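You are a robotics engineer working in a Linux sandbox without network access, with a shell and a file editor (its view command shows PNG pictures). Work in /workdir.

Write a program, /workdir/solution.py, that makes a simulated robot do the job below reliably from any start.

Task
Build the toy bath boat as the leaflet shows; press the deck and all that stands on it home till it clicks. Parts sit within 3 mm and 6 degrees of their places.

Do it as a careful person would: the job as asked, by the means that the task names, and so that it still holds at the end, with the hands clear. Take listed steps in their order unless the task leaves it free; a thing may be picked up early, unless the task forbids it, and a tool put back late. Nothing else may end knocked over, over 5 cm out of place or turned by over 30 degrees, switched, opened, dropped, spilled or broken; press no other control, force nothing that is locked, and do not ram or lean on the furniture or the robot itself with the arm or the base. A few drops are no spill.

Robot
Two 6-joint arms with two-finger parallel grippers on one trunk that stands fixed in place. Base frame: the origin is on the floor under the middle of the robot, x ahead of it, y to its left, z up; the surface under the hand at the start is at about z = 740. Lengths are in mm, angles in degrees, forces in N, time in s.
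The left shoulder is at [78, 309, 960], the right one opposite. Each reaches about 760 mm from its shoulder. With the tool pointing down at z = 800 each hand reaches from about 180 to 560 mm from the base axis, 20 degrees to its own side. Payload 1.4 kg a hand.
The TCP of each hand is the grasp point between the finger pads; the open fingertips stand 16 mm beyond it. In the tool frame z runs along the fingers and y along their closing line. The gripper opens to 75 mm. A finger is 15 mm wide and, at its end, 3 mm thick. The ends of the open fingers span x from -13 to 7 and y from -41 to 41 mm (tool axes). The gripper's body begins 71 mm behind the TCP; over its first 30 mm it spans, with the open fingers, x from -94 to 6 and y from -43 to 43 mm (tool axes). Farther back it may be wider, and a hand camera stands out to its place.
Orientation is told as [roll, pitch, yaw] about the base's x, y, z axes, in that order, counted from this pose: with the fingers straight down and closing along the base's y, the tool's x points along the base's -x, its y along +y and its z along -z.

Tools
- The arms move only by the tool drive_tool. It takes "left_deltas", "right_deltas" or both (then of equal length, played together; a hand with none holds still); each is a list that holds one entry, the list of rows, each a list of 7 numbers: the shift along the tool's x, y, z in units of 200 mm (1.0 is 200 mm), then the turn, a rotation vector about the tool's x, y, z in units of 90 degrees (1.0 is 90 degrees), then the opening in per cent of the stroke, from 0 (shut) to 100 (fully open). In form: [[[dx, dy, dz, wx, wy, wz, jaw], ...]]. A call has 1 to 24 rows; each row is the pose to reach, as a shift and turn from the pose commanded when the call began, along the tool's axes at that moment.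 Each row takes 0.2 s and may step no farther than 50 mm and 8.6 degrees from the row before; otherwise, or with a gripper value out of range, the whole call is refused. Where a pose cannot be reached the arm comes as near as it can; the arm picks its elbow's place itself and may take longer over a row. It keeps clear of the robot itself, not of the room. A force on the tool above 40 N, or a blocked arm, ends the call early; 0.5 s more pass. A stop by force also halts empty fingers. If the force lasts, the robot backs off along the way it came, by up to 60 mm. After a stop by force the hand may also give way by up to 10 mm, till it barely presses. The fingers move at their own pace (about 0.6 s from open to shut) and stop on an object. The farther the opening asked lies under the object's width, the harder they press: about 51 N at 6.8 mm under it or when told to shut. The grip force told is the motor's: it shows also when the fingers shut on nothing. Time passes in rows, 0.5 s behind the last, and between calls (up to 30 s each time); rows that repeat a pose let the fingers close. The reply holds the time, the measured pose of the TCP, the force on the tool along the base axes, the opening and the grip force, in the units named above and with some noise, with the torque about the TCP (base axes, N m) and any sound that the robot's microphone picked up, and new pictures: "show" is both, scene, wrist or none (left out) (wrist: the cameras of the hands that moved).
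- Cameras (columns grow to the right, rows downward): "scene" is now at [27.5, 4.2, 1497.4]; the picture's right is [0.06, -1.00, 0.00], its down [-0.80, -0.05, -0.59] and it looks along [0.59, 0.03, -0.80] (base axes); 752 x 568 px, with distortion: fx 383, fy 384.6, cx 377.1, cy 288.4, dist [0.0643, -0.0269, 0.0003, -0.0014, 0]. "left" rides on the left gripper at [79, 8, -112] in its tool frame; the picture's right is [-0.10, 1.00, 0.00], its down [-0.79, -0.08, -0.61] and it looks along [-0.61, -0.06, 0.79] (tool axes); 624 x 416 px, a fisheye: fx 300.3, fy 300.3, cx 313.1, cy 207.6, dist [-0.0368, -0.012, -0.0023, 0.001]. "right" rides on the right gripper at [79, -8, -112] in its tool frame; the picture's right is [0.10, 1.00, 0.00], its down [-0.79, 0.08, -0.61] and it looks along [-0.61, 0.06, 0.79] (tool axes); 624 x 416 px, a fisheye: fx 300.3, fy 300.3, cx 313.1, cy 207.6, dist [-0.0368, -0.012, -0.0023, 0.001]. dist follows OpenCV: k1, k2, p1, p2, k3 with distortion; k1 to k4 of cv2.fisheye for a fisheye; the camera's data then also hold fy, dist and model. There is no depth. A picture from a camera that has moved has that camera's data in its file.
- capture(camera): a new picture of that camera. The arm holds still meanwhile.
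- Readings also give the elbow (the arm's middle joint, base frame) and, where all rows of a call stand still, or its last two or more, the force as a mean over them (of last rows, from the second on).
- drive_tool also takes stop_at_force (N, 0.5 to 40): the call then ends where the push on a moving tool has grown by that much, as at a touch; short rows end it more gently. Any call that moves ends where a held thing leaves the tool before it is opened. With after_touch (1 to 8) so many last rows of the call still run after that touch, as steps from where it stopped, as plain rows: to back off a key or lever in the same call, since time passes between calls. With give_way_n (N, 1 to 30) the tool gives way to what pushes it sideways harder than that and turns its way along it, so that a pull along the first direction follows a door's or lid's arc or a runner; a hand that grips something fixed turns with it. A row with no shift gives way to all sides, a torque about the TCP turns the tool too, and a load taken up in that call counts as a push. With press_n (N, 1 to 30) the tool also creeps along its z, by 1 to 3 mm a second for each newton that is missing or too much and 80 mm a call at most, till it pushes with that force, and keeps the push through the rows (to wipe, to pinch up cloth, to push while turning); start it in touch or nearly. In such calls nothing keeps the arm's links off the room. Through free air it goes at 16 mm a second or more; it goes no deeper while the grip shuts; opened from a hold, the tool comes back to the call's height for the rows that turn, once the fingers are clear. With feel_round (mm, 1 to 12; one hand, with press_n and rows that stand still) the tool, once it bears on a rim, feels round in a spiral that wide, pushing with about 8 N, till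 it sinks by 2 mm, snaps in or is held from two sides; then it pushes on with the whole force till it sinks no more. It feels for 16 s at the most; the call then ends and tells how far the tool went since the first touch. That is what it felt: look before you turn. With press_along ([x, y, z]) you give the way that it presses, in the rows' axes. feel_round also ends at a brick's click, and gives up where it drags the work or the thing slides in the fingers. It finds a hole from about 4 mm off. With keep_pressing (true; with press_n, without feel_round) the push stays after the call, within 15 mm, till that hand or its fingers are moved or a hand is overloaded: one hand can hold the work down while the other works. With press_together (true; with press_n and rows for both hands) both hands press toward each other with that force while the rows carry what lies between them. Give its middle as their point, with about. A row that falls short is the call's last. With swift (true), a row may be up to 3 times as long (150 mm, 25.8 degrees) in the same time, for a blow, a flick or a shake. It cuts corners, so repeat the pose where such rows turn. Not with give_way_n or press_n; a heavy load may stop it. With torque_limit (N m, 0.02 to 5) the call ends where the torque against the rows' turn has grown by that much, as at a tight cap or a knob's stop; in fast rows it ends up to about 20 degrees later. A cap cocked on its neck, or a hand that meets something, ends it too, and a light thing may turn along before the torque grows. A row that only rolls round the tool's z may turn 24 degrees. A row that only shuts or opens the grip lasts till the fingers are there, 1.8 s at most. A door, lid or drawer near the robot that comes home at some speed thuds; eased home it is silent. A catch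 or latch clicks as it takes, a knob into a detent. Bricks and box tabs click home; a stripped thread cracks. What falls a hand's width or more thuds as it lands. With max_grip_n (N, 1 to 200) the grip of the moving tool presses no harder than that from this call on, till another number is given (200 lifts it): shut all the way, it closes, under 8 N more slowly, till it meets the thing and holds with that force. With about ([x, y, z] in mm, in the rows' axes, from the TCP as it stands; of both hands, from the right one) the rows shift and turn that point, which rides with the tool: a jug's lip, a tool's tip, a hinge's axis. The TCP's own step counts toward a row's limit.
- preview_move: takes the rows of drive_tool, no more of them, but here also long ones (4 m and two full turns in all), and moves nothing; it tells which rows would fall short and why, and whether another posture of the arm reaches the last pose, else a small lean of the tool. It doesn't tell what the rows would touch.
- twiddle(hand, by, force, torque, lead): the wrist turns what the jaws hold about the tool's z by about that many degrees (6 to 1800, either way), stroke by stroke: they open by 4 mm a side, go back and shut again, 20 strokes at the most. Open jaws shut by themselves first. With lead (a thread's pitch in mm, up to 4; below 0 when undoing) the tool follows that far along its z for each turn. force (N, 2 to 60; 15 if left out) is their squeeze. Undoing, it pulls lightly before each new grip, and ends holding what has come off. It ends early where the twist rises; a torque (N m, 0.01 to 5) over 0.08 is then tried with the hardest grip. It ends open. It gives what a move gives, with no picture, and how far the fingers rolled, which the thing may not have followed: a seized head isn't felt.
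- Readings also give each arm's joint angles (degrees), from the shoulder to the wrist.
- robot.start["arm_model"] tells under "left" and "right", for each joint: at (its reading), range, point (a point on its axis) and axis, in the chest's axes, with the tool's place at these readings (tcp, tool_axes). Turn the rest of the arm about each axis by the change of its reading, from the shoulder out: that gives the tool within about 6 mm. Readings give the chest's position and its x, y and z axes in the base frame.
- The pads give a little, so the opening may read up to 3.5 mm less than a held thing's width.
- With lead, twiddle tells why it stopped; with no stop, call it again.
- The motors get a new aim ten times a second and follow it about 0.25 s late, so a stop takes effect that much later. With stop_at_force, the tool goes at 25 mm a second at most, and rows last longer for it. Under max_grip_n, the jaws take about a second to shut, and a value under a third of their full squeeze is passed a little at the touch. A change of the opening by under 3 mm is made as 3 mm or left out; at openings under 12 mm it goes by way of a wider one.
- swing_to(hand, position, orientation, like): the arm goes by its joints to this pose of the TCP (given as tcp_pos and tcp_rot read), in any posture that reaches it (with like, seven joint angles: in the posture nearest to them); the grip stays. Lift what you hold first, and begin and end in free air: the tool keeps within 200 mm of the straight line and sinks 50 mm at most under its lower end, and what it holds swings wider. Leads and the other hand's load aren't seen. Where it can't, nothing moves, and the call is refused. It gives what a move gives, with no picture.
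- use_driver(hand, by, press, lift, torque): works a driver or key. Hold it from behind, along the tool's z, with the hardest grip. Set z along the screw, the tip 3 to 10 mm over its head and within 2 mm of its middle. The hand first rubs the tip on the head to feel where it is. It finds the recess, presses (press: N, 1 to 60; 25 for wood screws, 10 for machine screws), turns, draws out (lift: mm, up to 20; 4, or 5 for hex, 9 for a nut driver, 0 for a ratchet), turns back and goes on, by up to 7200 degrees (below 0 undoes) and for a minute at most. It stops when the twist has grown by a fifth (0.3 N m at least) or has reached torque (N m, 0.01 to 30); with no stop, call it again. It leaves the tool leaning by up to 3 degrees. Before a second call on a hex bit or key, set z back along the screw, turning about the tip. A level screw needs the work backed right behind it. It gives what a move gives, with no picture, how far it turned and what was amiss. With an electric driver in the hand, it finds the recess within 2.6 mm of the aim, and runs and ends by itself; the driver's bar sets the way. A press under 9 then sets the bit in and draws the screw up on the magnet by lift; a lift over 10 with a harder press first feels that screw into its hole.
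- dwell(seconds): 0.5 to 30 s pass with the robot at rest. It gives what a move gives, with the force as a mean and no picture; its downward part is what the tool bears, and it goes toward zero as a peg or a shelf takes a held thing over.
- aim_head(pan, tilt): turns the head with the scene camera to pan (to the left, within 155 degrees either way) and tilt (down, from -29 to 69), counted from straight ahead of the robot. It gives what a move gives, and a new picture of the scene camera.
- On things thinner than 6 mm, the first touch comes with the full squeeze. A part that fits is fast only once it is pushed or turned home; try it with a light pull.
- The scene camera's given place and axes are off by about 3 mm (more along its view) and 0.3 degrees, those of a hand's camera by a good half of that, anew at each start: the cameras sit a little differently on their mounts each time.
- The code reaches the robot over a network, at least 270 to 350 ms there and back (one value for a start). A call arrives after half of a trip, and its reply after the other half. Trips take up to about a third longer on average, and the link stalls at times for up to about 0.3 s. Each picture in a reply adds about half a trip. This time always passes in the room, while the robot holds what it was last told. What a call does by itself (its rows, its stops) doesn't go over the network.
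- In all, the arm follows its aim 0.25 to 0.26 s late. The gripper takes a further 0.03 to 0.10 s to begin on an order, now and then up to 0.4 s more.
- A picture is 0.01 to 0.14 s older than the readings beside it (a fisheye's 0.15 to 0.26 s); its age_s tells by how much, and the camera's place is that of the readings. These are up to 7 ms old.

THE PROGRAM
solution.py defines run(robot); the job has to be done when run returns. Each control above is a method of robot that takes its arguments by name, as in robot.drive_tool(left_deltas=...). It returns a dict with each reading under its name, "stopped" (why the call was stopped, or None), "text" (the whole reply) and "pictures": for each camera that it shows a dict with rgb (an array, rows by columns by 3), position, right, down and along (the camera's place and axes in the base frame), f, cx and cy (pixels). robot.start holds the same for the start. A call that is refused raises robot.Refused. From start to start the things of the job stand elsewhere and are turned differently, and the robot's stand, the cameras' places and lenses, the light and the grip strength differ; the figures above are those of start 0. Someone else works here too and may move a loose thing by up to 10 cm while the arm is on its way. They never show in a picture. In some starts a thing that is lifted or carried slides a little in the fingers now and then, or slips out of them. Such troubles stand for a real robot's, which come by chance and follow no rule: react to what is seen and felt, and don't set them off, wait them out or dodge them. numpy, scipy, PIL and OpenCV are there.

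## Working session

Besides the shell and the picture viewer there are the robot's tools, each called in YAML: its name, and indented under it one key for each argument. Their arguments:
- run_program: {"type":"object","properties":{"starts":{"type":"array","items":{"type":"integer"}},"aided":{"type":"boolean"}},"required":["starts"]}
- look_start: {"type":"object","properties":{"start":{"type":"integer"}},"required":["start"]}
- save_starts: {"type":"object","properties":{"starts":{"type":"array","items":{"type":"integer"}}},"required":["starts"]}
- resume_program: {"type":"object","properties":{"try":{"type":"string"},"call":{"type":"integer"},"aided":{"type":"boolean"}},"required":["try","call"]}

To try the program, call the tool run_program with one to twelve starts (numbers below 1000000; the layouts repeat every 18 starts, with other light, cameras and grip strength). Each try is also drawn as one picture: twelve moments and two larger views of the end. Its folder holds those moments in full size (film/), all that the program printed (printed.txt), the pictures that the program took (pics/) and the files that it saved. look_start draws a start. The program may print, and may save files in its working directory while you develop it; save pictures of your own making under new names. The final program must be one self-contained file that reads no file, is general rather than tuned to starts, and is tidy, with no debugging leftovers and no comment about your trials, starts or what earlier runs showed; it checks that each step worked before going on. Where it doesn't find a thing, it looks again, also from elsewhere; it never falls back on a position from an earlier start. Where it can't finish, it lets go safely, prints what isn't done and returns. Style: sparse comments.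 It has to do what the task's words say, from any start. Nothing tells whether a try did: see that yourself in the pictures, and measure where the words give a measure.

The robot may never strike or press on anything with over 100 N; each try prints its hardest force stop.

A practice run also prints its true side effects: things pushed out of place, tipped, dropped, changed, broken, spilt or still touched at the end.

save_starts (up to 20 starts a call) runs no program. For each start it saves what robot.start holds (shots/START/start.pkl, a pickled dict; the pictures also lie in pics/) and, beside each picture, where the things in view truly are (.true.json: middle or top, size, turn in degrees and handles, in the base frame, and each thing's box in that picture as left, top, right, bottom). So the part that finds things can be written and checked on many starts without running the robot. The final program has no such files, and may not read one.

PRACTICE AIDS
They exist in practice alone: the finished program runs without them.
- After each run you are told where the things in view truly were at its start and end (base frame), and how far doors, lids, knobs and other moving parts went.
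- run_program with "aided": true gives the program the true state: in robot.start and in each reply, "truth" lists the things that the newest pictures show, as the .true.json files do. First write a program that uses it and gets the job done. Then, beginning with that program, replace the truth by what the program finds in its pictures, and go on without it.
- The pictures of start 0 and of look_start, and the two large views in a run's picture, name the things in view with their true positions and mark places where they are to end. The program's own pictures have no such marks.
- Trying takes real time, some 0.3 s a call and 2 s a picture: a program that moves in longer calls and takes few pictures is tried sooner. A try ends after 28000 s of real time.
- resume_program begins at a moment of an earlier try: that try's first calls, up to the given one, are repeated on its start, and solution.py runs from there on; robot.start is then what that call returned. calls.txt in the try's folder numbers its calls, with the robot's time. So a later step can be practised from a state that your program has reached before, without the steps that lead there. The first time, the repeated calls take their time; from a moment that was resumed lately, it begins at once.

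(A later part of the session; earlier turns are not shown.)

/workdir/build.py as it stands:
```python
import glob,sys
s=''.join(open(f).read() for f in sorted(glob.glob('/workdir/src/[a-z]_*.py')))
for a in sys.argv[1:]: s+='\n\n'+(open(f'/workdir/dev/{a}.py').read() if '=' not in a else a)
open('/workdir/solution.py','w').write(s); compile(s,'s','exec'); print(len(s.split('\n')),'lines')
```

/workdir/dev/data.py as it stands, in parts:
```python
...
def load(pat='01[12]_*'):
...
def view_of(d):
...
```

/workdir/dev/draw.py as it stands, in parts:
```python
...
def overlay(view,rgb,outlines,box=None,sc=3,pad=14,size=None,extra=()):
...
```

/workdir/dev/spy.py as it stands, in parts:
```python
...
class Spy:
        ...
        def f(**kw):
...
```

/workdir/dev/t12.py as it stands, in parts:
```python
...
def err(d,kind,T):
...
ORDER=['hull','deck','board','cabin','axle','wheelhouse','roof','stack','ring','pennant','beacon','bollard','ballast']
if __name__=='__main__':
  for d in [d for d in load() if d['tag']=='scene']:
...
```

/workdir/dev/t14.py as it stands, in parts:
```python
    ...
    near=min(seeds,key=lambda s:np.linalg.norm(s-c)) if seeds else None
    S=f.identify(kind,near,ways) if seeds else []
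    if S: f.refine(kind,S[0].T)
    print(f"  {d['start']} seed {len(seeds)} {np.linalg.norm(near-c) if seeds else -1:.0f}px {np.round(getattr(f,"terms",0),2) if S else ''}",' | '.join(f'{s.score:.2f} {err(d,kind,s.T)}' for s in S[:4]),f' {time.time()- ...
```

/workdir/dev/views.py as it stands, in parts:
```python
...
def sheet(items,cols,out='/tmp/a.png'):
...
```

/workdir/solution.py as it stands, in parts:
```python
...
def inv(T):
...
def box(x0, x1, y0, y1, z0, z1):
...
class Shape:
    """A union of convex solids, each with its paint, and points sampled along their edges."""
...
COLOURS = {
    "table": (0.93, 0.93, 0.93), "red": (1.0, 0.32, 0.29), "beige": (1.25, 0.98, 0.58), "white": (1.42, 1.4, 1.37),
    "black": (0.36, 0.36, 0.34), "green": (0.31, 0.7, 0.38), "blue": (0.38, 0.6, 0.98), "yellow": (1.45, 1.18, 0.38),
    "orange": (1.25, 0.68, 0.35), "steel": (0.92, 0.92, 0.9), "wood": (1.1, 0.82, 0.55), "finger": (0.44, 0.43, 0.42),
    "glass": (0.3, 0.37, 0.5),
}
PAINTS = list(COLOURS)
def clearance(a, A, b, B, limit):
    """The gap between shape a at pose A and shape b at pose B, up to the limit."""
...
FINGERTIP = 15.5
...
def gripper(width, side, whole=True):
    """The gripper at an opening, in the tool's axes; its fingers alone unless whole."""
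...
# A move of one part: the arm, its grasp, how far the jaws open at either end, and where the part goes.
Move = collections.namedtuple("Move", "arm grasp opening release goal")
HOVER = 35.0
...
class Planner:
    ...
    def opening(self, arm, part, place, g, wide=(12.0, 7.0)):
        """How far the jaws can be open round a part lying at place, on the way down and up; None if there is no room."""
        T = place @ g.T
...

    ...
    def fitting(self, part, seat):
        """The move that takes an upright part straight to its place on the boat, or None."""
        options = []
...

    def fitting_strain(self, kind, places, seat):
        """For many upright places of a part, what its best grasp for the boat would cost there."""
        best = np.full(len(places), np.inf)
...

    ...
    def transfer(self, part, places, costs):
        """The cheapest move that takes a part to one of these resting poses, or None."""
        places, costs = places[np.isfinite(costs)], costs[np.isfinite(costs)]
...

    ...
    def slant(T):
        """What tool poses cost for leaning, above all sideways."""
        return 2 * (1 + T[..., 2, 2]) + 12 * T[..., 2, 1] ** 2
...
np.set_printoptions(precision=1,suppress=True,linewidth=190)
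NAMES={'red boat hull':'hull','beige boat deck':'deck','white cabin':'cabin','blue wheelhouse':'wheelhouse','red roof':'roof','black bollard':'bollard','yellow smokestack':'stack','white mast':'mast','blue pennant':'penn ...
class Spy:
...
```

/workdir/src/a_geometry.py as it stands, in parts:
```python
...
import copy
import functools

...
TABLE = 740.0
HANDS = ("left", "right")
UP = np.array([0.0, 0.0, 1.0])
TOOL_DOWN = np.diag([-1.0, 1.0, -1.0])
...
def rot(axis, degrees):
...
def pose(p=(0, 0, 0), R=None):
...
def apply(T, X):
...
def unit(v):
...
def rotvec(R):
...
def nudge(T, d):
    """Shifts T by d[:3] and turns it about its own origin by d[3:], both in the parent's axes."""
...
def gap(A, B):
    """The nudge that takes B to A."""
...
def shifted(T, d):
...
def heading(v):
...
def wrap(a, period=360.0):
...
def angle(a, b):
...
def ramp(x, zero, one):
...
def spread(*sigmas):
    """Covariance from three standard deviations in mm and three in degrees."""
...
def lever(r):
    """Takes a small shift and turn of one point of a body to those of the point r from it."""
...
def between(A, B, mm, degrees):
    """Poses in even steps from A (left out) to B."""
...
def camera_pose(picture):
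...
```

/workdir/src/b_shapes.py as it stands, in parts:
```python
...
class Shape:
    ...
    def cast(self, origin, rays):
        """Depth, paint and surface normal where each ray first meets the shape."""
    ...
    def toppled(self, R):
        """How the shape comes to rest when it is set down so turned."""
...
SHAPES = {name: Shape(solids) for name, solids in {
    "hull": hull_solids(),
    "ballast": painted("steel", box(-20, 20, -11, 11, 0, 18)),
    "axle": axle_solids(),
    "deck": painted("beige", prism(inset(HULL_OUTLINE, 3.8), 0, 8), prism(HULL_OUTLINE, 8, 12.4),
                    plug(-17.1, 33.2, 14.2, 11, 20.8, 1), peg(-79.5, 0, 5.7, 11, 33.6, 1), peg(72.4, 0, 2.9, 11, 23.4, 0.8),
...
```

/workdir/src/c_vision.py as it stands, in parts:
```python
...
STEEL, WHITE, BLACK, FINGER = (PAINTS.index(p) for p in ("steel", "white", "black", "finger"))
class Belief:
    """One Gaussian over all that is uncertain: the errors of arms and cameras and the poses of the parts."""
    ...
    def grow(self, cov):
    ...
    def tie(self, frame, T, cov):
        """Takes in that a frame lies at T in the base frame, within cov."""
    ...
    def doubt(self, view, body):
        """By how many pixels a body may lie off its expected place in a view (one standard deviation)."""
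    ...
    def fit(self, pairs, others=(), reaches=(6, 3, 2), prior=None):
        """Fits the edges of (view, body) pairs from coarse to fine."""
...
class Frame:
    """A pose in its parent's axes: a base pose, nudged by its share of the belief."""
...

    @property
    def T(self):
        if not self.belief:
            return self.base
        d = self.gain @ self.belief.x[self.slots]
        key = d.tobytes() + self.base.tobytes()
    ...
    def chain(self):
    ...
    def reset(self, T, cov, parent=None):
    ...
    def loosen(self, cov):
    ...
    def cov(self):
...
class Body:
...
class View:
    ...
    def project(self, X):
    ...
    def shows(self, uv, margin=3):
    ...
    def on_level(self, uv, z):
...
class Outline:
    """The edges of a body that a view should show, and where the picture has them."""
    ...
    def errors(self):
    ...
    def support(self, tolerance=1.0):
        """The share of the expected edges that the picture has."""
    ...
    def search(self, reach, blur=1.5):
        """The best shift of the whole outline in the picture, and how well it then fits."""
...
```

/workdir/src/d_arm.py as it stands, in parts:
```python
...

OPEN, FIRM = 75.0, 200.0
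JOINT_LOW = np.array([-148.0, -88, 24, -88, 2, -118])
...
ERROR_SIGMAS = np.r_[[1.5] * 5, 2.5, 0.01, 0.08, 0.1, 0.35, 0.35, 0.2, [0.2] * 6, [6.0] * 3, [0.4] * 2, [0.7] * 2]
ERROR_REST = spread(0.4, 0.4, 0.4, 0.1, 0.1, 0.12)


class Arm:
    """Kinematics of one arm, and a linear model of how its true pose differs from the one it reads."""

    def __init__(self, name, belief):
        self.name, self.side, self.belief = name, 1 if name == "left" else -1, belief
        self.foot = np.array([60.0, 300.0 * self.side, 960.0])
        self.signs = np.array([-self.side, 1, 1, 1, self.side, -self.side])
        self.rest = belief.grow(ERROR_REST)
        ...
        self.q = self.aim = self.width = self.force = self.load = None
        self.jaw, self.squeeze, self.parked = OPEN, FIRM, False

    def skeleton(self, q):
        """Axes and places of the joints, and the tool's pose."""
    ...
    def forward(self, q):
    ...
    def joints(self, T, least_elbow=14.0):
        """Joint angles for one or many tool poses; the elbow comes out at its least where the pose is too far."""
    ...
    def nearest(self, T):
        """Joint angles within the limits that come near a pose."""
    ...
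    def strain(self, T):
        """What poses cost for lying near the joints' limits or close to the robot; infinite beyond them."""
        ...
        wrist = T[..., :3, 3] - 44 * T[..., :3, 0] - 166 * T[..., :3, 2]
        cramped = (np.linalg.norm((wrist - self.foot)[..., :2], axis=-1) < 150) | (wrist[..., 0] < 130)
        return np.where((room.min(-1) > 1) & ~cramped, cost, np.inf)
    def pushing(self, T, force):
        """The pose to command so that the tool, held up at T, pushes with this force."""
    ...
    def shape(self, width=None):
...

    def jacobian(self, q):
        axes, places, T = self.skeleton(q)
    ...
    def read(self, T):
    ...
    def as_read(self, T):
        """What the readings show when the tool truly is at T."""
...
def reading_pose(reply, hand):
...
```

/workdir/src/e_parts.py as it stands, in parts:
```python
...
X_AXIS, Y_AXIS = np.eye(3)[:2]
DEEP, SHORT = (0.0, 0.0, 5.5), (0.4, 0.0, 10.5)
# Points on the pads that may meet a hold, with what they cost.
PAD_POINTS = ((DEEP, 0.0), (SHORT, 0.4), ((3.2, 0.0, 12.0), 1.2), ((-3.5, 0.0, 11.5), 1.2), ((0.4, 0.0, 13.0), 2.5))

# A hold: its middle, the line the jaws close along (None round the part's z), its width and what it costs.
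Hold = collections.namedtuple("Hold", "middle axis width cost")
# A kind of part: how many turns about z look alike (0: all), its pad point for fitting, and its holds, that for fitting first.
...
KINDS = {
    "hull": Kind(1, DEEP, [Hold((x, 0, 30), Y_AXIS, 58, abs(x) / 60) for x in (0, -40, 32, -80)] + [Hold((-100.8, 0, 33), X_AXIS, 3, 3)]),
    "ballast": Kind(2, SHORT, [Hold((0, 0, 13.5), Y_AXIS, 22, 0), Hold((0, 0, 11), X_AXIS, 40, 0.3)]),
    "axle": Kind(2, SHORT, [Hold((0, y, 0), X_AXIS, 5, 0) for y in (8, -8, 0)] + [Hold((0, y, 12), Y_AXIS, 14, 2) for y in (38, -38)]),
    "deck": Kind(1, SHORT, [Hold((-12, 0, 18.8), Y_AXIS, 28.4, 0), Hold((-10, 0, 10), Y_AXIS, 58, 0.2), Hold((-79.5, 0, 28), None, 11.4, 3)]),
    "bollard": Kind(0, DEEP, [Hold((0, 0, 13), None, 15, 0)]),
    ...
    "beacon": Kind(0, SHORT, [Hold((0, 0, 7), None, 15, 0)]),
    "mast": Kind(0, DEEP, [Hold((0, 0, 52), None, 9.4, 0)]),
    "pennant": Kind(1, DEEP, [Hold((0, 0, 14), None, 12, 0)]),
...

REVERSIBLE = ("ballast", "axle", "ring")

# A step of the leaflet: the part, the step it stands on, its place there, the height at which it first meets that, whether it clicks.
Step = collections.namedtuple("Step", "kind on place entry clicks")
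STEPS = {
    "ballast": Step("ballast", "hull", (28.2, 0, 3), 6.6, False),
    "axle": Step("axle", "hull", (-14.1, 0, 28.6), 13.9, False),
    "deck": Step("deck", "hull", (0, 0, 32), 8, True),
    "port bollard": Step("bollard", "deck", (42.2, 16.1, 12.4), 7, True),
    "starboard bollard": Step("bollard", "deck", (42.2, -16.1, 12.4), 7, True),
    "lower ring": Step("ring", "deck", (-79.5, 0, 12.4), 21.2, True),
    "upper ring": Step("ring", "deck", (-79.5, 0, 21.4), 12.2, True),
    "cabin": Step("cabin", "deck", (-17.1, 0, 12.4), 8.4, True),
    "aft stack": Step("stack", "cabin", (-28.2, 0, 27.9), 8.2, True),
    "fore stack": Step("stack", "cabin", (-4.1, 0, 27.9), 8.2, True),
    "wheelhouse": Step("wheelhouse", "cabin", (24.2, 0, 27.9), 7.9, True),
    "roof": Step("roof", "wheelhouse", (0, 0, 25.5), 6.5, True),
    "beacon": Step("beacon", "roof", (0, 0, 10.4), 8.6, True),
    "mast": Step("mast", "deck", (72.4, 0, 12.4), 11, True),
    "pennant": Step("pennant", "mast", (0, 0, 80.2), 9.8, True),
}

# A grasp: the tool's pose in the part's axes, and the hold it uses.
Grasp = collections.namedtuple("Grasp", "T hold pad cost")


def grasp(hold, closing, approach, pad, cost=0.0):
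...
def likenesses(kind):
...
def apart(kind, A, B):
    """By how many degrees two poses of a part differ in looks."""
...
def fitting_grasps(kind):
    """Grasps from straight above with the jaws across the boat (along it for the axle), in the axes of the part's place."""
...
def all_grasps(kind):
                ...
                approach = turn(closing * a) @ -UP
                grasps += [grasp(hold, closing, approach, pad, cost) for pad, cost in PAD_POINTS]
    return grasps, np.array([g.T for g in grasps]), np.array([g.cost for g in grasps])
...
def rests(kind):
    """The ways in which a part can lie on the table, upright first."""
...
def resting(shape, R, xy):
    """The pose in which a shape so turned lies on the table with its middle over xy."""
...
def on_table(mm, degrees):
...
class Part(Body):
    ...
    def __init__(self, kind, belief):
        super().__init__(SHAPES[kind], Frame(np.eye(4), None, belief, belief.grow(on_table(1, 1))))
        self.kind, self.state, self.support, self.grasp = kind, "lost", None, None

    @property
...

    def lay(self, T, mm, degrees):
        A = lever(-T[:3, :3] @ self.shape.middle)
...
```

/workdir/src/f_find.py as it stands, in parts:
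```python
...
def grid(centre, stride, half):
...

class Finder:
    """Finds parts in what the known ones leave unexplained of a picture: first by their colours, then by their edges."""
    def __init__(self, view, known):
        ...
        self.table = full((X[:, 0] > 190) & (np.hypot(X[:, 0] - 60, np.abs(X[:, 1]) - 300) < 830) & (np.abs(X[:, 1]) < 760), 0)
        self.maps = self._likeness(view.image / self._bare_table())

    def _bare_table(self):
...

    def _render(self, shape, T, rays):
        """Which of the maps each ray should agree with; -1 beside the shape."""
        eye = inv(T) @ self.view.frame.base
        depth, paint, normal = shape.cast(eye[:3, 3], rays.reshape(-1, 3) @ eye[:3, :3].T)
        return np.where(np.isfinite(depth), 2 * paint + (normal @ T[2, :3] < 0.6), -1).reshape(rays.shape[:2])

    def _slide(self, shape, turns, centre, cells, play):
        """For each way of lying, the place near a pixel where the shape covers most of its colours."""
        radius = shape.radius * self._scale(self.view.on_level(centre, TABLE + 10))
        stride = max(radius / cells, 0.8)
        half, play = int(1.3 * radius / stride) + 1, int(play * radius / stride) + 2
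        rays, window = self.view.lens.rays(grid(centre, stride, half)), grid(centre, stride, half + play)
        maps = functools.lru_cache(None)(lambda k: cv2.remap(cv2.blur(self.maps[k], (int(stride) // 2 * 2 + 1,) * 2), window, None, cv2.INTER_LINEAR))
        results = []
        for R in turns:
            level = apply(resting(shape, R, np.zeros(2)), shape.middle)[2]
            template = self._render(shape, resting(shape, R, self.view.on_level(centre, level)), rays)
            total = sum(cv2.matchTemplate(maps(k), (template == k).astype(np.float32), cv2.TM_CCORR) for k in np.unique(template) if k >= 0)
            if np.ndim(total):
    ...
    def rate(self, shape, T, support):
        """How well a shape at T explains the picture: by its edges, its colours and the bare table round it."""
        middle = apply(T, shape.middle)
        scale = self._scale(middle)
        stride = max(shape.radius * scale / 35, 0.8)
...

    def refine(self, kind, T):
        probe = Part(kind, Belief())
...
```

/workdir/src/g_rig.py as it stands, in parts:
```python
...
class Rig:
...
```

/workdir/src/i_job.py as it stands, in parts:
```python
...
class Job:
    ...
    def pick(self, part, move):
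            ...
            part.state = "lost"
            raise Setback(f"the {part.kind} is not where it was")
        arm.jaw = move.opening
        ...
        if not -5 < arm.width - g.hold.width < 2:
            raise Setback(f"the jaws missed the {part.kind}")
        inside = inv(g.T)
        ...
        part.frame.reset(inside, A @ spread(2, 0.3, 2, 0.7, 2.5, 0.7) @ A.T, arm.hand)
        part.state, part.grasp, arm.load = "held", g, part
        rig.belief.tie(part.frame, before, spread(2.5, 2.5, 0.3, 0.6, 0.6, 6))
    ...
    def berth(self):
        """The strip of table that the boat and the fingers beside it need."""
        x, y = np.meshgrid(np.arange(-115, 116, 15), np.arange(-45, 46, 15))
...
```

```bash
cd /workdir && python - <<'E'
p='/workdir/src/f_find.py'; s=open(p).read()
s=s.replace('''        self.maps = self._likeness(view.image / self._bare_table())
''','''        self.relative = view.image / self._bare_table()
        self.maps = self._likeness(self.relative)
''')
s=s.replace('''    def _render(self, shape, T, rays):
        """Which of the maps each ray should agree with; -1 beside the shape."""
        eye = inv(T) @ self.view.frame.base
        depth, paint, normal = shape.cast(eye[:3, 3], rays.reshape(-1, 3) @ eye[:3, :3].T)
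        return np.where(np.isfinite(depth), 2 * paint + (normal @ T[2, :3] < 0.6), -1).reshape(rays.shape[:2])
''','''    def _render(self, shape, T, rays):
        """Which of the maps each ray should agree with (-1 beside the shape), and the surface's normal."""
        eye = inv(T) @ self.view.frame.base
        depth, paint, normal = shape.cast(eye[:3, 3], rays.reshape(-1, 3) @ eye[:3, :3].T)
        normal = (normal @ T[:3, :3].T).reshape(rays.shape)
        return np.where(np.isfinite(depth), 2 * paint + (normal[..., 2].ravel() < 0.6), -1).reshape(rays.shape[:2]), normal

    def _patch(self, shape, T, cells):
        """A grid of pixels round a shape, and its step."""
        middle = apply(T, shape.middle)
        radius = shape.radius * self._scale(middle)
        stride = max(radius / cells, 0.6)
        return grid(self.view.project(middle), stride, int((1.3 * radius + 6) / stride)), stride
''')
s=s.replace("self.view.on_level(centre, level)), rays)\n","self.view.on_level(centre, level)), rays)[0]\n")
a=s.index('        middle = apply(T, shape.middle)\n        scale = self._scale(middle)'); b=s.index('    def refine(')
s=s[:a]+'''        uv, stride = self._patch(shape, T, 35)
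        template = self._render(shape, T, self.view.lens.rays(uv))[0]
        free, inside = sample(self.free, uv) > 0.9, template >= 0
        distance = cv2.distanceTransform((~inside).astype(np.uint8), cv2.DIST_L2, 3) * stride
        rim = (distance > 1.5) & (distance < 3.5 + stride + self._scale(T[:3, 3])) & free
        if (inside & free).sum() <= 0.3 * inside.sum() or not rim.any():
            return 0.0
        fill = sum(sample(self.maps[k], uv)[(template == k) & free].sum() for k in np.unique(template) if k >= 0) / (inside & free).sum()
        bare = sample(self.maps[0], uv)[rim].mean()
        self.terms = support, fill, bare
        return support * ramp(fill, -0.4, 0.6) * ramp(bare, -0.4, 0.8)

    def misfits(self, shape, poses):
        """For poses that look much alike, what each leaves unexplained of the pixels where they differ, under the light that suits it best."""
        uv, stride = self._patch(shape, poses[0], 70)
        rays, seen, free = self.view.lens.rays(uv), sample(self.relative, uv), sample(self.free, uv) > 0.9
        drawn = [self._render(shape, T, rays) for T in poses]
        depths = [cv2.distanceTransform((template < 0).astype(np.uint8), cv2.DIST_L2, 3) * stride for template, _ in drawn]
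        near = (np.min(depths, 0) < 5) & free
        slope = (uv - uv.mean((0, 1))) / np.ptp(uv[..., 0])
        models = []
        for (template, normal), depth in zip(drawn, depths):
            shading = np.dstack([np.ones(free.shape), normal, normal[..., 2] ** 2, slope])
            terms = [(template // 2 == paint)[..., None] * shading for paint in np.unique(shape.paints)]
            terms.append((template < 0)[..., None] * np.dstack([np.ones(free.shape), np.exp(-depth / 4), slope]))
            terms = cv2.GaussianBlur(np.dstack(terms).astype(np.float32), (0, 0), 1.1 / stride)[near]
            models.append(terms @ np.linalg.solve(terms.T @ terms + 0.05 * np.eye(terms.shape[1]), terms.T @ seen[near]))
        weight = np.var(models, 0).sum(1) + 1e-9
        return [np.average(((model - seen[near]) ** 2).sum(1), weights=weight) for model in models]

'''+s[b:]
s=s.replace('''class Finder:''','''def sample(image, uv):
    return cv2.remap(image.astype(np.float32), uv, None, cv2.INTER_LINEAR)


class Finder:''')
open(p,'w').write(s)
E
cd dev && python - <<'E'
s=open('t14.py').read()
s=s.replace("S=f.identify(kind,near,ways) if seeds else []","near=c+[3,-2]; seeds=[near]; S=f.identify(kind,near,ways); S=[s for s in S if s.score>=0.7*S[0].score]; M=f.misfits(SHAPES[kind],[s.T for s in S]) if len(S)>1 else [1]; M=np.array(M)/min(M)")
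s=s.replace("""f'{s.score:.2f} {err(d,kind,s.T)}' for s in S[:4])""","""f'{s.score:.2f} m{m:.2f} {err(d,kind,s.T)}' for s,m in zip(S,M))""")
s=s.replace("""seed {len(seeds)} {np.linalg.norm(near-c) if seeds else -1:.0f}px {np.round(getattr(f,"terms",0),2) if S else ''}""","")
open('t14.py','w').write(s)
E
python t14.py pennant cabin wheelhouse > /tmp/o1.txt & ALL=1 python t14.py beacon bollard > /tmp/o2.txt; wait; cat /tmp/o1.txt /tmp/o2.txt | cut -c1-130
```

```text
== pennant
  0  0.94 m1.00 2.4mm 2deg | 0.78 m1.45 2.7mm 179deg | 0.71 m3.19 4.2mm 179deg  0.6s
  1  0.86 m1.00 0.5mm 1deg  1.2s
  1  0.98 m1.00 0.8mm 1deg | 0.82 m3.50 0.8mm 180deg  1.2s
  2  0.00 m1.00 1.6mm 2deg | 0.00 m2.11 2.1mm 179deg  0.7s
  3  0.94 m1.00 1.1mm 1deg  1.4s
  3  0.87 m1.00 1.3mm 2deg | 0.70 m3.47 1.4mm 179deg  0.6s
  5  0.96 m1.00 1.9mm 1deg | 0.88 m3.03 1.8mm 180deg  0.5s
  5  0.97 m1.00 2.8mm 1deg | 0.78 m3.27 3.1mm 180deg  0.5s
  6  0.97 m1.00 1.8mm 1deg | 0.71 m2.79 1.8mm 180deg  0.9s
  6  0.87 m1.00 2.5mm 1deg | 0.72 m4.42 3.1mm 180deg  1.3s
  7  0.93 m1.00 1.7mm 1deg | 0.86 m1.77 1.6mm 180deg | 0.67 m3.27 19.2mm 93deg  1.1s
  7  0.90 m1.00 2.4mm 1deg | 0.79 m3.24 2.5mm 180deg | 0.68 m2.42 2.7mm 6deg  0.6s
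  8  1.00 m1.00 0.4mm 1deg | 0.76 m2.28 0.2mm 180deg  1.1s
  8  1.00 m1.00 0.9mm 1deg | 0.84 m3.89 0.8mm 180deg  0.6s
== cabin
  0  0.86 m1.00 0.3mm 0deg | 0.79 m5.18 0.4mm 180deg  0.7s
  1  0.02 m1.00 152.9mm 85deg  1.3s
  2  0.75 m1.00 0.8mm 0deg | 0.72 m8.30 0.8mm 180deg  0.6s
  2  0.62 m1.00 1.4mm 0deg  0.6s
  3  0.93 m1.00 0.8mm 0deg | 0.93 m5.04 0.8mm 180deg  0.6s
  3  0.84 m1.00 0.4mm 0deg | 0.62 m13.03 0.4mm 180deg  1.7s
  5  0.89 m1.00 1.0mm 0deg | 0.86 m3.96 1.1mm 180deg  0.7s
  5  0.60 m1.00 1.2mm 0deg  1.2s
  6  0.80 m1.00 1.2mm 0deg | 0.75 m14.05 1.2mm 180deg  0.4s
  6  1.00 m5.75 1.3mm 180deg | 1.00 m1.00 1.3mm 0deg  0.4s
  7  0.95 m1.00 0.8mm 0deg | 0.94 m14.70 0.8mm 180deg  0.5s
  7  1.00 m5.93 1.0mm 180deg | 1.00 m1.00 1.0mm 0deg  0.4s
  8  0.92 m1.00 1.2mm 0deg | 0.92 m6.05 1.2mm 180deg  0.6s
  8  0.84 m1.00 1.2mm 0deg  0.6s
== wheelhouse
  0  0.89 m1.00 0.8mm 0deg | 0.77 m6.29 4.6mm 180deg | 0.71 m4.25 0.6mm 180deg  0.9s
  1  0.92 m1.00 1.7mm 0deg | 0.89 m40.71 1.7mm 180deg  0.9s
  2  0.73 m1.00 1.1mm 1deg | 0.72 m1.01 1.1mm 1deg | 0.71 m6.54 1.0mm 180deg | 0.69 m6.55 1.0mm 180deg  0.9s
  3  0.83 m1.00 0.3mm 0deg | 0.79 m4.26 0.3mm 180deg | 0.68 m8.54 4.4mm 180deg  0.9s
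  5  0.79 m1.00 2.2mm 0deg | 0.67 m18.55 2.2mm 180deg  0.9s
  6  0.84 m1.00 0.4mm 1deg | 0.81 m14.14 0.4mm 180deg  0.9s
  7  0.89 m1.00 1.1mm 0deg | 0.83 m4.62 1.2mm 180deg | 0.64 m6.97 8.0mm 90deg  0.9s
  8  0.91 m1.00 0.9mm 0deg | 0.88 m8.05 1.0mm 180deg  0.9s
== beacon
  0  1.00 m1.00 1.1mm 0deg | 0.78 m1.65 4.3mm 180deg  1.2s
  1  1.00 m1.00 1.1mm 0deg | 0.80 m2.97 2.5mm 90deg | 0.77 m1.62 2.8mm 90deg | 0.73 m1.73 3.8mm 180deg | 0.70 m4.19 2.5mm 90deg  1
  2  0.99 m1.00 1.5mm 0deg | 0.84 m1.78 2.7mm 90deg | 0.76 m1.90 3.0mm 90deg | 0.76 m2.82 3.0mm 90deg | 0.76 m1.95 3.5mm 180deg  1
  3  1.00 m1.00 1.0mm 0deg | 0.81 m1.28 3.8mm 180deg | 0.74 m1.16 2.3mm 90deg | 0.71 m1.57 2.7mm 90deg  1.3s
  5  1.00 m1.00 0.8mm 0deg | 0.78 m1.34 4.0mm 180deg | 0.73 m2.94 2.3mm 90deg | 0.71 m4.62 2.1mm 90deg  0.5s
  6  0.87 m1.00 1.7mm 0deg | 0.75 m3.33 3.8mm 180deg  0.7s
  7  1.00 m1.00 2.2mm 0deg | 0.87 m1.67 3.0mm 180deg | 0.82 m1.08 2.5mm 90deg | 0.77 m2.45 3.6mm 90deg | 0.71 m2.03 3.6mm 90deg  1
  8  1.00 m1.00 0.9mm 0deg  0.5s
== bollard
  0  1.00 m1.00 1.9mm 0deg | 0.96 m1.05 2.7mm 84deg | 0.86 m3.31 2.7mm 84deg  1.1s
  0  0.94 m1.00 1.4mm 0deg | 0.71 m23.49 1.9mm 84deg  0.4s
  1  1.00 m1.00 1.7mm 0deg  0.5s
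  1  0.98 m1.00 1.5mm 0deg | 0.71 m6.72 1.9mm 84deg  0.4s
  2  0.95 m1.00 0.9mm 0deg | 0.68 m7.73 1.8mm 84deg  0.4s
  2  1.00 m1.00 1.3mm 0deg  1.1s
  3  1.00 m1.00 1.4mm 0deg | 0.73 m5.12 2.2mm 84deg  0.6s
  3  0.99 m1.00 1.9mm 0deg | 0.72 m9.46 2.4mm 84deg  0.8s
  5  1.00 m1.00 1.4mm 0deg | 0.97 m4.26 2.6mm 84deg  0.7s
  5  1.00 m1.00 1.6mm 0deg | 0.93 m2.52 2.8mm 84deg | 0.90 m4.10 2.8mm 84deg  1.0s
  6  1.00 m1.00 0.8mm 0deg | 0.76 m4.18 2.1mm 84deg  1.6s
  6  0.93 m1.00 2.8mm 0deg | 0.66 m5.82 2.9mm 84deg  1.2s
  7  1.00 m2.27 2.4mm 84deg | 1.00 m1.00 1.1mm 0deg | 0.92 m3.96 2.4mm 84deg  0.7s
  7  1.00 m1.00 1.6mm 0deg | 0.82 m4.24 2.8mm 84deg | 0.75 m8.90 2.7mm 84deg  0.6s
  8  0.99 m1.00 1.5mm 0deg | 0.72 m1.95 1.9mm 84deg | 0.71 m5.74 2.2mm 180deg  0.4s
  8  0.94 m1.00 2.1mm 0deg | 0.69 m3.79 3.0mm 84deg  0.4s
```

```bash
cd /workdir/dev && cat > t15.py <<'E'
from t12 import *
D=load(); it=[]
for kind in sys.argv[2:]:
  for d in [d for d in D if d['tag']==kind][-int(sys.argv[1]):]:
    v=view_of(d)
    own=min([p for p in d['parts'] if p[0]==kind],key=lambda p:np.linalg.norm(v.project(p[1][:3,3])-[312,130]))
    others=[Body(SHAPES[p[0]],Frame(p[1])) for p in d['parts'] if p is not own]
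    p=Part(kind,Belief()); p.lay(own[1],3,3); o,_=p.frame.belief.fit([(v,p)],others,(4,2,2))
    it.append((overlay(v,d['pic']['rgb'],o,size=(310,260),pad=6),f"{d['start']} {o[0].support(.7):.2f}"))
sheet(it,6)
E
python t15.py 6 stack ballast mast
```

```text
(no output)
```

View /tmp/a.png

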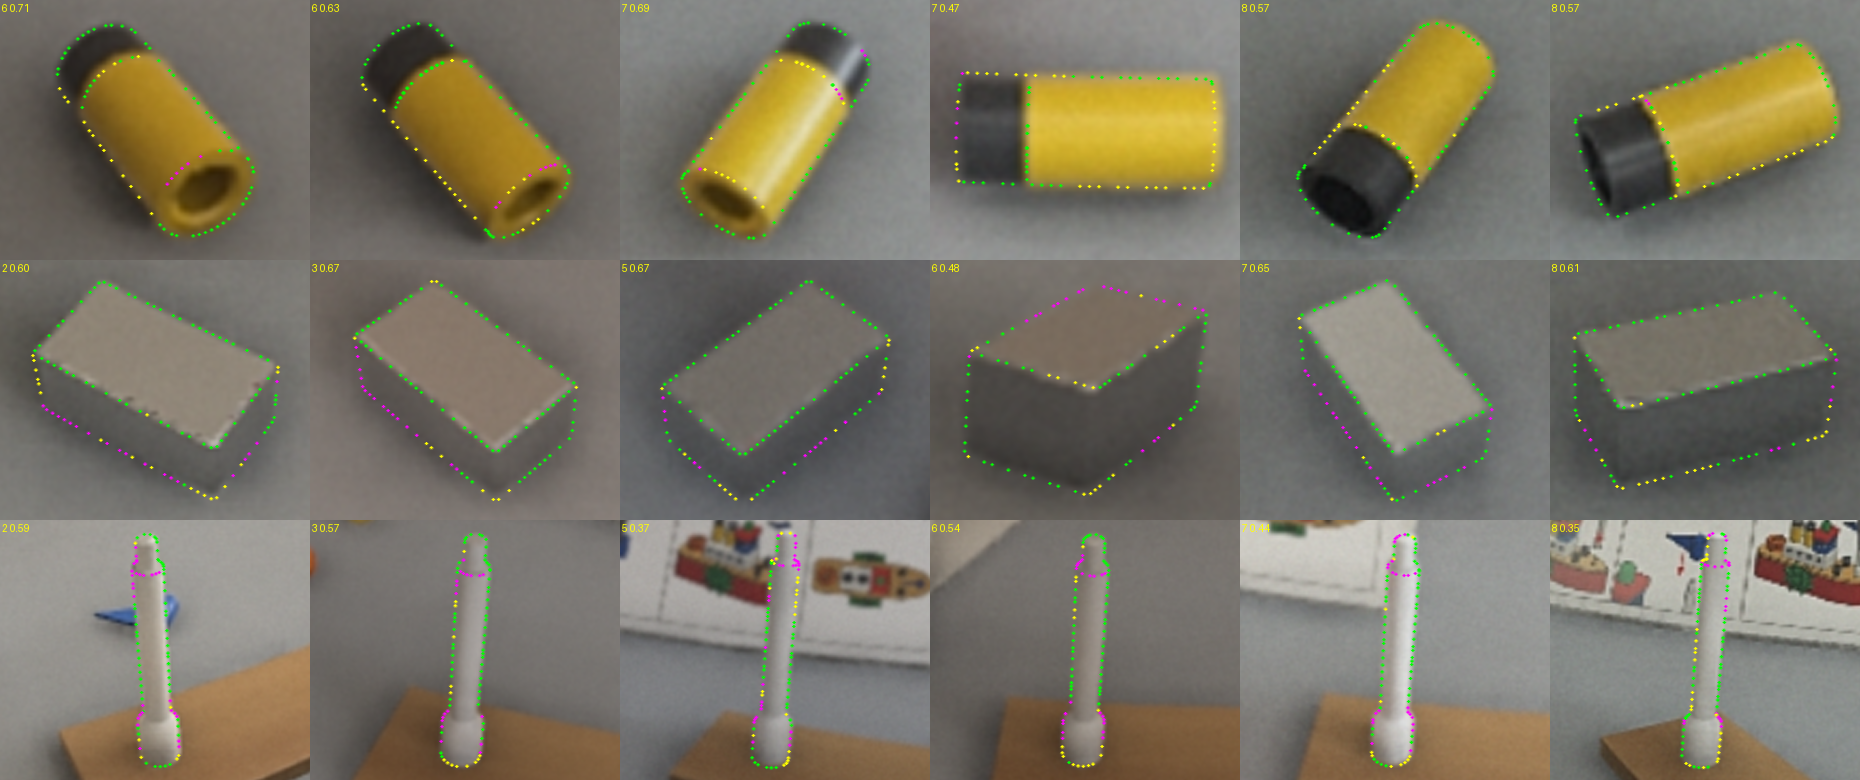

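```bash
cd /workdir
grep -v "look\|settle" runs/010_start10/printed.txt | grep -v "^PICK\|width" | cut -c1-150 | awk '/^FIT/{print;next} /lower|DONE|snap/{print} /press/{last=$0; if(s){print; s=0}} /snap/{s=1}' | head -70
```

```text
  lower 40 left 0.8 F[ 2.5 -2.   2.4] lead[ 2.   1.1 -6.8] 
  lower 66 left 1.8 F[1.  0.3 3.4] lead[ 0.9 -1.2 -7.9] 
FIT ballast
  lower 102 left 1.5 F[-0.2 -0.2  2.9] lead[ 0.6 -0.9 -5.8] at[ 0.1 -0.4  0.5 -0.2 -0.1 -0. ]
  DONE ballast true-est [ 1.1 -0.6  1.1] z [744.0, 762.0] tilt 0 yaw -180.0 hull [345.0, 0.0, 760.0] -180.0 est [343.5   0.5 759.9]
  lower 133 left 1.4 F[-1.9 -0.5  8. ] lead[-0.5  1.  -7.1] 
FIT axle
  lower 174 left 1.2 F[ 2.5 -2.9  6.5] lead[-1.4  2.9 -9.2] at[ 0.2  1.   0.3  0.2  0.4 -0.1]
  DONE axle true-est [ 0.1 -1.5  0.4] z [742.0, 796.0] tilt 4 yaw -180.0 hull [344.0, 0.0, 760.0] -180.0 est [343.3   0.8 759.9]
FIT deck
  lower 201 left 10.7 F[-1.   0.9  2.3] lead[ 0.5 -0.6 -7.4] at[ 0.2 -0.3  9.7 -0.1 -0.1 -0.1]
   !! call 205 None ['heard: snap']
  press 205 24 F[ 0.1  0.2 23. ] lead[-10.3  22.7 -59.6] at[ 0.3 -0.9 -0.6 -0.1 -0.3  0.1]
  DONE deck true-est [ 0.1 -1.3  0.7] z [773.0, 807.0] tilt 0 yaw -179.0 hull [342.0, -4.0, 760.0] -179.0 est [342.2  -2.6 760.2]
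FIT port bollard
  lower 242 left 3.2 F[-0.2  0.9  4.1] lead[ 0.7  0.3 -8. ] at[ 0.3  0.3  2.2 -0.  -0.  -0.2]
   !! call 244 None ['heard: snap']
  press 244 12 F[-0.2  0.4 12.1] lead[ -3.   11.9 -27.7] at[-0.2 -0.9  0.  -0.3  0.1 -0.1]
  DONE port bollard true-est [ 0.2 -1.4  0.8] z [786.0, 803.0] tilt 0 yaw 47.0 hull [342.0, -4.0, 760.0] -179.0 est [341.8  -2.9 760.5]
  lower 274 left 1.7 F[-0.4  0.1  3.7] lead[-0.3  1.5 -8.9] 
FIT starboard bollard
  lower 304 left 3.4 F[-2.7  2.7  3.4] lead[ 1.5 -0.6 -8.6] at[ 0.8  0.   2.4 -0.1 -0.2  0.1]
   !! call 306 None ['heard: snap']
  press 306 12 F[-1.4  1.1 11.5] lead[ -2.5  10.5 -25.1] at[ 0.3 -1.6  0.5 -0.7 -0.1  0.2]
  DONE starboard bollard true-est [ 0.1 -1.2  0.7] z [786.0, 803.0] tilt 0 yaw -179.0 hull [342.0, -4.0, 760.0] -179.0 est [341.7  -3.4 760.5]
FIT lower ring
  lower 349 left 1.4 F[-1.4  1.5  3.1] lead[-0.5 -1.1 -9.5] at[-0.2 -0.1  0.4  0.1  0.2 -0. ]
  DONE lower ring true-est [ 0.8 -1.3  0.6] z [786.0, 795.0] tilt 0 yaw -179.0 hull [342.0, -4.0, 760.0] -179.0 est [340.9  -2.7 760.7]
FIT upper ring
  lower 390 left 0.9 F[-1.6  1.1  2.6] lead[ 1.  -0.8 -9.7] at[ 0.8  0.  -0.   0.   0.2 -0.1]
  DONE upper ring true-est [ 0.7 -1.2  0.6] z [795.0, 804.0] tilt 0 yaw 107.0 hull [341.0, -4.0, 760.0] -179.0 est [339.4  -3.1 760.8]
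FIT cabin
  lower 428 left 2.5 F[1.5 0.6 4.8] lead[ -0.6  -1.3 -10.3] at[ 0.  -0.5  1.5 -0.2 -0.  -0. ]
   !! call 432 None ['heard: snap']
  press 432 24 F[ 0.8 -0.3 22. ] lead[-13.2 -28.4 -61.3] at[ 1.1  0.4 -3.   0.1 -0.4  0.1]
  DONE cabin true-est [ 1.  -1.8 -0.4] z [786.0, 822.0] tilt 0 yaw -179.0 hull [341.0, -4.0, 760.0] -179.0 est [339.   -2.8 761. ]
  lower 461 left 1.7 F[-3.5  1.   5.8] lead[ 0. -1. -5.] 
FIT aft stack
  lower 494 left 7.2 F[3.7 4.1 2.8] lead[-0.9 -0.9 -5.6] at[-0.5 -0.6  6.3  0.   0.2 -0. ]
   !! call 499 None ['heard: snap']
  press 499 30 F[-0.2 -0.4 27.7] lead[-13.3 -29.4 -83.5] at[ 1.2  3.8 -7.5  1.  -0.1 -0.3]
  DONE aft stack true-est [ 1.1 -0.5 -0.5] z [814.0, 854.0] tilt 0 yaw -179.0 hull [340.0, -4.0, 760.0] -179.0 est [339.1  -3.6 760.7]
  lower 526 left 1.9 F[-0.9 -1.1  3.5] lead[-2.3 -2.2 -6.6] 
FIT fore stack
  lower 558 left 1.0 F[3.3 3.  6.1] lead[-1.1 -0.5 -9.5] at[ 0.2 -0.5 -0.  -0.2 -0.1 -0. ]
   !! call 561 None ['heard: snap']
  press 561 18 F[-0.1  0.1 16.2] lead[ -6.4 -18.3 -47.6] at[ 0.2  0.9 -3.5  0.1  0.1 -0. ]
  DONE fore stack true-est [ 0.1 -0.9 -0.7] z [814.0, 854.0] tilt 0 yaw -178.0 hull [340.0, -4.0, 760.0] -179.0 est [339.3  -3.6 760.8]
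  lower 591 left 2.5 F[0.3 0.8 2.7] lead[-2.7  0.1 -7.5] 
FIT wheelhouse
  lower 630 left 1.3 F[1.1 1.5 6.9] lead[  0.1  -1.  -15.4] at[-0.3 -0.3  0.3 -0.2  0.1  0. ]
   !! call 635 None ['heard: snap']
  press 635 30 F[-0.4  0.6 29.3] lead[-11.1 -34.1 -69.9] at[ 2.3  2.5 -5.7  0.7 -0.2  0.1]
  DONE wheelhouse true-est [ 0.9 -1.2 -1. ] z [814.0, 846.0] tilt 0 yaw -180.0 hull [340.0, -5.0, 760.0] -179.0 est [338.4  -3.8 760.8]
FIT roof
  lower 673 left 2.8 F[-0.4 -0.6  2.9] lead[-0.9 -0.6 -7.6] at[ 0.2 -0.2  1.8 -0.2  0.3 -0. ]
   !! call 676 None ['heard: snap']
  press 676 18 F[ 2.3  2.6 17.6] lead[ -7.9 -19.8 -43.3] at[-0.5  1.9 -1.9  0.3  0.3 -0.1]
  DONE roof true-est [ 0.3 -1.2 -0.3] z [840.0, 859.0] tilt 0 yaw -180.0 hull [340.0, -5.0, 760.0] -179.0 est [338.7  -4.  760.9]
FIT beacon
  lower 713 left 1.9 F[4.6 4.6 5.2] lead[ -0.   -0.3 -12.2] at[-0.3 -0.1  0.9 -0.2  0.2  0. ]
   !! call 715 None ['heard: snap']
  press 715 12 F[ 0.1  0.2 11.3] lead[ -2.6 -11.5 -29. ] at[-0.   1.3 -1.5 -0.   0.4  0. ]
  DONE beacon true-est [-0.1 -0.2 -0.3] z [851.0, 869.0] tilt 0 yaw -179.0 hull [339.0, -5.0, 760.0] -179.0 est [339.   -4.9 760.9]
```

```bash
cd /workdir && cat > src/f_find.py <<'E'


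# ---------------------------------------------------------------- finding parts

Sighting = collections.namedtuple("Sighting", "score T")
OPPONENTS = np.array([[1, -1, 0] / np.sqrt(2), [1, 1, -2] / np.sqrt(6)], np.float32).T


def hue_and_saturation(rgb):
    c = rgb @ OPPONENTS
    return np.degrees(np.arctan2(c[..., 1], c[..., 0])), np.linalg.norm(c, axis=-1) / (rgb.mean(-1) + 0.1)


def likeness(relative):
    """For each paint, on faces that look up and on those that don't, how much each pixel is like it, from -1 to 1."""
    hue, saturation = hue_and_saturation(relative)
    light, grey = relative.mean(-1), ramp(saturation, 0.3, 0.16)
    bright, dark = grey * ramp(light, 1.03, 1.2), ramp(light, 0.8, 0.52)
    maps = {}
    for paint, colour in COLOURS.items():
        own_hue, own_saturation = hue_and_saturation(np.array(colour))
        maps[paint] = [ramp(saturation / (own_saturation + 1e-6), 0.15, 0.6) * ramp(np.abs(wrap(hue - own_hue)), 24, 12)] * 2
    maps["table"] = [grey * ramp(light, 0.4, 0.55) * ramp(light, 1.3, 1.15)] * 2
    maps["white"] = [bright, (bright + grey * ramp(light, 0.5, 0.7)) / 2]
    maps["steel"] = [0.65 * grey * ramp(light, 0.75, 0.95), grey * ramp(light, 0.95, 0.75) * ramp(light, 0.3, 0.45)]
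    maps["black"], maps["glass"] = [grey * dark] * 2, [0.5 + dark / 2] * 2
    return [(2 * m - 1).astype(np.float32) for paint in PAINTS for m in maps[paint]]


def grid(centre, stride, half):
    steps = np.arange(-half, half + 1) * stride
    return (np.stack(np.meshgrid(steps, steps), -1) + centre).astype(np.float32)


def sample(image, uv):
    return cv2.remap(image.astype(np.float32), uv, None, cv2.INTER_LINEAR)


def beside(template, stride):
    """How many pixels each cell of a template lies outside its shape."""
    return cv2.distanceTransform((template < 0).astype(np.uint8), cv2.DIST_L2, 3) * stride


class Finder:
    """Finds a part in what the known ones leave unexplained of a picture: first by its colours, then by its edges."""

    def __init__(self, view, known, kind, shape):
        self.view, self.known, self.kind, self.shape = copy.copy(view), known, kind, shape
        self.view.frame = Frame(view.frame.world())
        uv = np.stack(np.meshgrid(np.arange(0, view.size[0], 2), np.arange(0, view.size[1], 2)), -1).reshape(-1, 2) + 0.5
        X = view.on_level(uv, TABLE)
        depth, paint, _ = view.cast(known, uv)
        self.table = self._mask((X[:, 0] > 190) & (np.hypot(X[:, 0] - 60, np.abs(X[:, 1]) - 300) < 830) & (np.abs(X[:, 1]) < 760), 0)
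        self.free = ~self._mask(np.isfinite(view.cast(view.blockers, uv)[0]) | ~view.shows(uv), 4)
        self.relative = view.image / self._bare_table(self.free & self.table & ~self._mask(np.isfinite(depth), 2))
        maps = likeness(self.relative)
        for k in np.unique(paint[np.isfinite(depth)]):
            explained = (np.maximum(maps[2 * k], maps[2 * k + 1]) > -0.7) | (self.relative.mean(-1) < 0.3)
            self.free &= ~(self._mask(paint == k, 2 if view.lens.fisheye else 1) & explained)
        self.maps = [m * self.free for m in maps]

    def _mask(self, cells, grow):
        mask = cv2.resize(cells.reshape(self.view.size[1] // 2, -1).astype(np.uint8), tuple(self.view.size), interpolation=cv2.INTER_NEAREST)
        return cv2.dilate(mask, np.ones((2 * grow + 1,) * 2, np.uint8)) > 0

    def _bare_table(self, clear):
        """The picture as it would be with nothing on the table: its light, shade and tint."""
        image, clear = self.view.image[::4, ::4], clear[::4, ::4]
        bare = np.ones_like(image)
        for blur, tolerance in ((25, 0.45), (14, 0.25), (8, 0.14)):
            relative = image / bare
            weight = (clear & (np.abs(relative.mean(-1) - 1) < tolerance) & (hue_and_saturation(relative)[1] < 0.13)).astype(np.float32)
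            total = cv2.GaussianBlur(image * weight[..., None], (0, 0), blur) + 0.02 * bare
            bare = total / (cv2.GaussianBlur(weight, (0, 0), blur)[..., None] + 0.02)
        return cv2.resize(bare, tuple(self.view.size))

    def _scale(self, X):
        return self.view.lens.f[0] / np.linalg.norm(X - self.view.frame.base[:3, 3]) * (1 if self.view.lens.fisheye else 1.1)

    def _render(self, T, rays):
        """Which of the maps each ray should agree with (-1 beside the shape), and the surface's normal."""
        eye = inv(T) @ self.view.frame.base
        depth, paint, normal = self.shape.cast(eye[:3, 3], rays.reshape(-1, 3) @ eye[:3, :3].T)
        normal = normal @ T[:3, :3].T
        return np.where(np.isfinite(depth), 2 * paint + (normal[:, 2] < 0.6), -1).reshape(rays.shape[:2]), normal.reshape(rays.shape)

    def _patch(self, T, cells):
        """A grid of pixels round the shape, and its step."""
        middle = apply(T, self.shape.middle)
        radius = self.shape.radius * self._scale(middle)
        stride = max(radius / cells, 0.6)
        return grid(self.view.project(middle), stride, int((1.3 * radius + 6) / stride)), stride

    def seeds(self):
        """The middles of the patches that have the part's main colour and about its size."""
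        paint = self.shape.paints[np.argmax(self.shape.balls[:, 3] * (self.shape.paints != STEEL))]
        marks = (self.maps[2 * paint + (paint == STEEL)] > 0.1) & self.table
        _, _, stats, centres = cv2.connectedComponentsWithStats(marks.astype(np.uint8))
        seeds = []
        for area, centre in zip(stats[1:, 4], centres[1:]):
            share = area / self._scale(self.view.on_level(centre, TABLE + 10)) ** 2 / self.shape.area
            if 0.07 < share < 3 and area > 5:
                seeds.append((abs(np.log(share / 0.7)), centre))
        return [centre for _, centre in sorted(seeds, key=lambda seed: seed[0])[:8]]

    def slide(self, turns, centre, cells, play):
        """For each way of lying, the place near a pixel where the shape covers most of its colours; the best first."""
        shape, view = self.shape, self.view
        radius = shape.radius * self._scale(view.on_level(centre, TABLE + 10))
        stride = max(radius / cells, 0.8)
        half, play = int(1.3 * radius / stride) + 1, int(play * radius / stride) + 2
        rays, window = view.lens.rays(grid(centre, stride, half)), grid(centre, stride, half + play)
        maps = functools.lru_cache(None)(lambda k: sample(cv2.blur(self.maps[k], (int(stride) // 2 * 2 + 1,) * 2), window))
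        results = []
        for R in turns:
            level = apply(resting(shape, R, np.zeros(2)), shape.middle)[2]
            template = self._render(resting(shape, R, view.on_level(centre, level)), rays)[0]
            total = sum(cv2.matchTemplate(maps(k), (template == k).astype(np.float32), cv2.TM_CCORR) for k in np.unique(template) if k >= 0)
            if np.ndim(total):
                v, u = np.unravel_index(total.argmax(), total.shape)
                results.append(Sighting(total.max(), resting(shape, R, view.on_level(centre + (np.array([u, v]) - play) * stride, level))))
        return sorted(results, key=lambda sighting: -sighting.score)

    def refine(self, T, reach=0):
        """Fits the edges from a rough pose, and rates the result by them, by its colours and by the bare table round it."""
        probe = Part(self.kind, Belief())
        probe.shape, belief = self.shape, probe.frame.belief
        probe.lay(T, 4 + reach / 2, 8)
        outline, prior = Outline(self.view, probe, self.known), belief.x.copy()
        if reach and len(outline.points) >= 4:
            belief.slide([(outline, outline.search(reach, 1.0)[0])], prior)
        outline = belief.fit([(self.view, probe)], self.known, (4, 2.5, 2) if self.view.lens.fisheye else (2, 1.5), prior)[0][0]
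        uv, stride = self._patch(probe.T, 35)
        template, free = self._render(probe.T, self.view.lens.rays(uv))[0], sample(self.free, uv) > 0.9
        inside, distance = (template >= 0) & free, beside(template, stride)
        rim = (distance > 1.5) & (distance < 3.5 + stride + self._scale(probe.middle)) & free
        if inside.sum() <= 0.3 * (template >= 0).sum():
            return Sighting(0.0, probe.T)
        fill = sum(sample(self.maps[k], uv)[inside & (template == k)].sum() for k in np.unique(template[inside])) / inside.sum()
        bare = sample(self.maps[0], uv)[rim].sum() / (rim.sum() + 1e-6)
        return Sighting(outline.support(0.7) * ramp(fill, -0.5, 0.5) * (0.25 + 0.75 * ramp(bare, -0.4, 0.8)), probe.T)

    def identify(self, centre, ways):
        """The poses that the part may have near a pixel."""
        symmetry, turns = KINDS[self.kind].symmetry, []
        for R in ways:
            period = 360 if abs(R[2, 2]) < 0.99 else 360 // symmetry if symmetry else 1
            turns += [rot("z", a) @ R for a in range(0, period, 10)]
        rough, chosen = self.slide(turns, centre, 13, 0.9), []
        for score, T in rough:
            if len(chosen) < 5 and score > 0.75 * rough[0].score and all(apart(self.kind, T, other) > 25 for other in chosen):
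                chosen.append(T)
        for spins in ((-8, -4, 0, 4, 8), (-2, -1, 0, 1, 2)):
            closer = [self.slide([rot("z", a) @ T[:3, :3] for a in spins], self.view.project(apply(T, self.shape.middle)), 28, 0.2) for T in chosen]
            chosen = [found[0].T for found in closer if found]
        return [self.refine(T) for T in chosen]

    def decide(self, sightings):
        """Of rival poses, the one that best explains the pixels where they differ, each under the light that suits it."""
        best = max(sightings, key=lambda sighting: sighting.score, default=Sighting(0.0, None))
        rivals = [best] + [s for s in sightings if s.score > 0.7 * best.score and apart(self.kind, s.T, best.T) > 25
                           and np.linalg.norm(apply(s.T - best.T, self.shape.middle)) < self.shape.radius / 2]
        if len(rivals) < 2:
            return best
        uv, stride = self._patch(best.T, 70)
        rays, seen = self.view.lens.rays(uv), sample(self.relative, uv)
        drawn = [self._render(rival.T, rays) for rival in rivals]
        near = (np.min([beside(template, stride) for template, _ in drawn], 0) < 5) & (sample(self.free, uv) > 0.9)
        plain, models = np.dstack([np.ones(near.shape), (uv - uv.mean((0, 1))) / np.ptp(uv[..., 0])]), []
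        for template, normal in drawn:
            terms = [(template // 2 == paint)[..., None] * np.dstack([plain, normal, normal[..., 2] ** 2]) for paint in np.unique(self.shape.paints)]
            terms.append((template < 0)[..., None] * np.dstack([plain, np.exp(-beside(template, stride) / 4)]))
            terms = cv2.GaussianBlur(np.dstack(terms).astype(np.float32), (0, 0), 1.1 / stride)[near]
            models.append(terms @ np.linalg.solve(terms.T @ terms + 0.05 * np.eye(terms.shape[1]), terms.T @ seen[near]))
        weight = np.var(models, 0).sum(1)
        return rivals[np.argmin([((model - seen[near]) ** 2).sum(1) @ weight / rival.score for model, rival in zip(models, rivals)])]
E
python - <<'E'
p='/workdir/src/e_parts.py'; s=open(p).read()
a=s.index('DEEP, SHORT ='); b=s.index('# A hold:')
s=s[:a]+'''DEEP, SHORT = (0.0, 0.0, 5.5), (0.4, 0.0, 10.5)
# Points on the pads that may meet a hold, with what they cost; with the pads' very corners, a finger may graze the table.
CORNERS = ((4.9, 0.0, 14.0), (-4.7, 0.0, 13.4))
PAD_POINTS = {DEEP: 0.0, SHORT: 0.4, (3.2, 0.0, 12.0): 1.2, (-3.5, 0.0, 11.5): 1.2, (0.4, 0.0, 13.0): 2.5, CORNERS[0]: 5.0, CORNERS[1]: 5.0}

'''+s[b:]
s=s.replace("for pad, cost in PAD_POINTS]","for pad, cost in PAD_POINTS.items()]")
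s=s.replace('Hold((0, 0, 52), None, 9.4, 0)]','Hold((0, 0, 46), None, 9.4, 0)]')
a=s.index('REVERSIBLE'); b=s.index('# A grasp:')
s=s[:a]+'''REVERSIBLE = ("ballast", "axle", "ring")
APT_TO_LIE = ("stack", "wheelhouse", "pennant")
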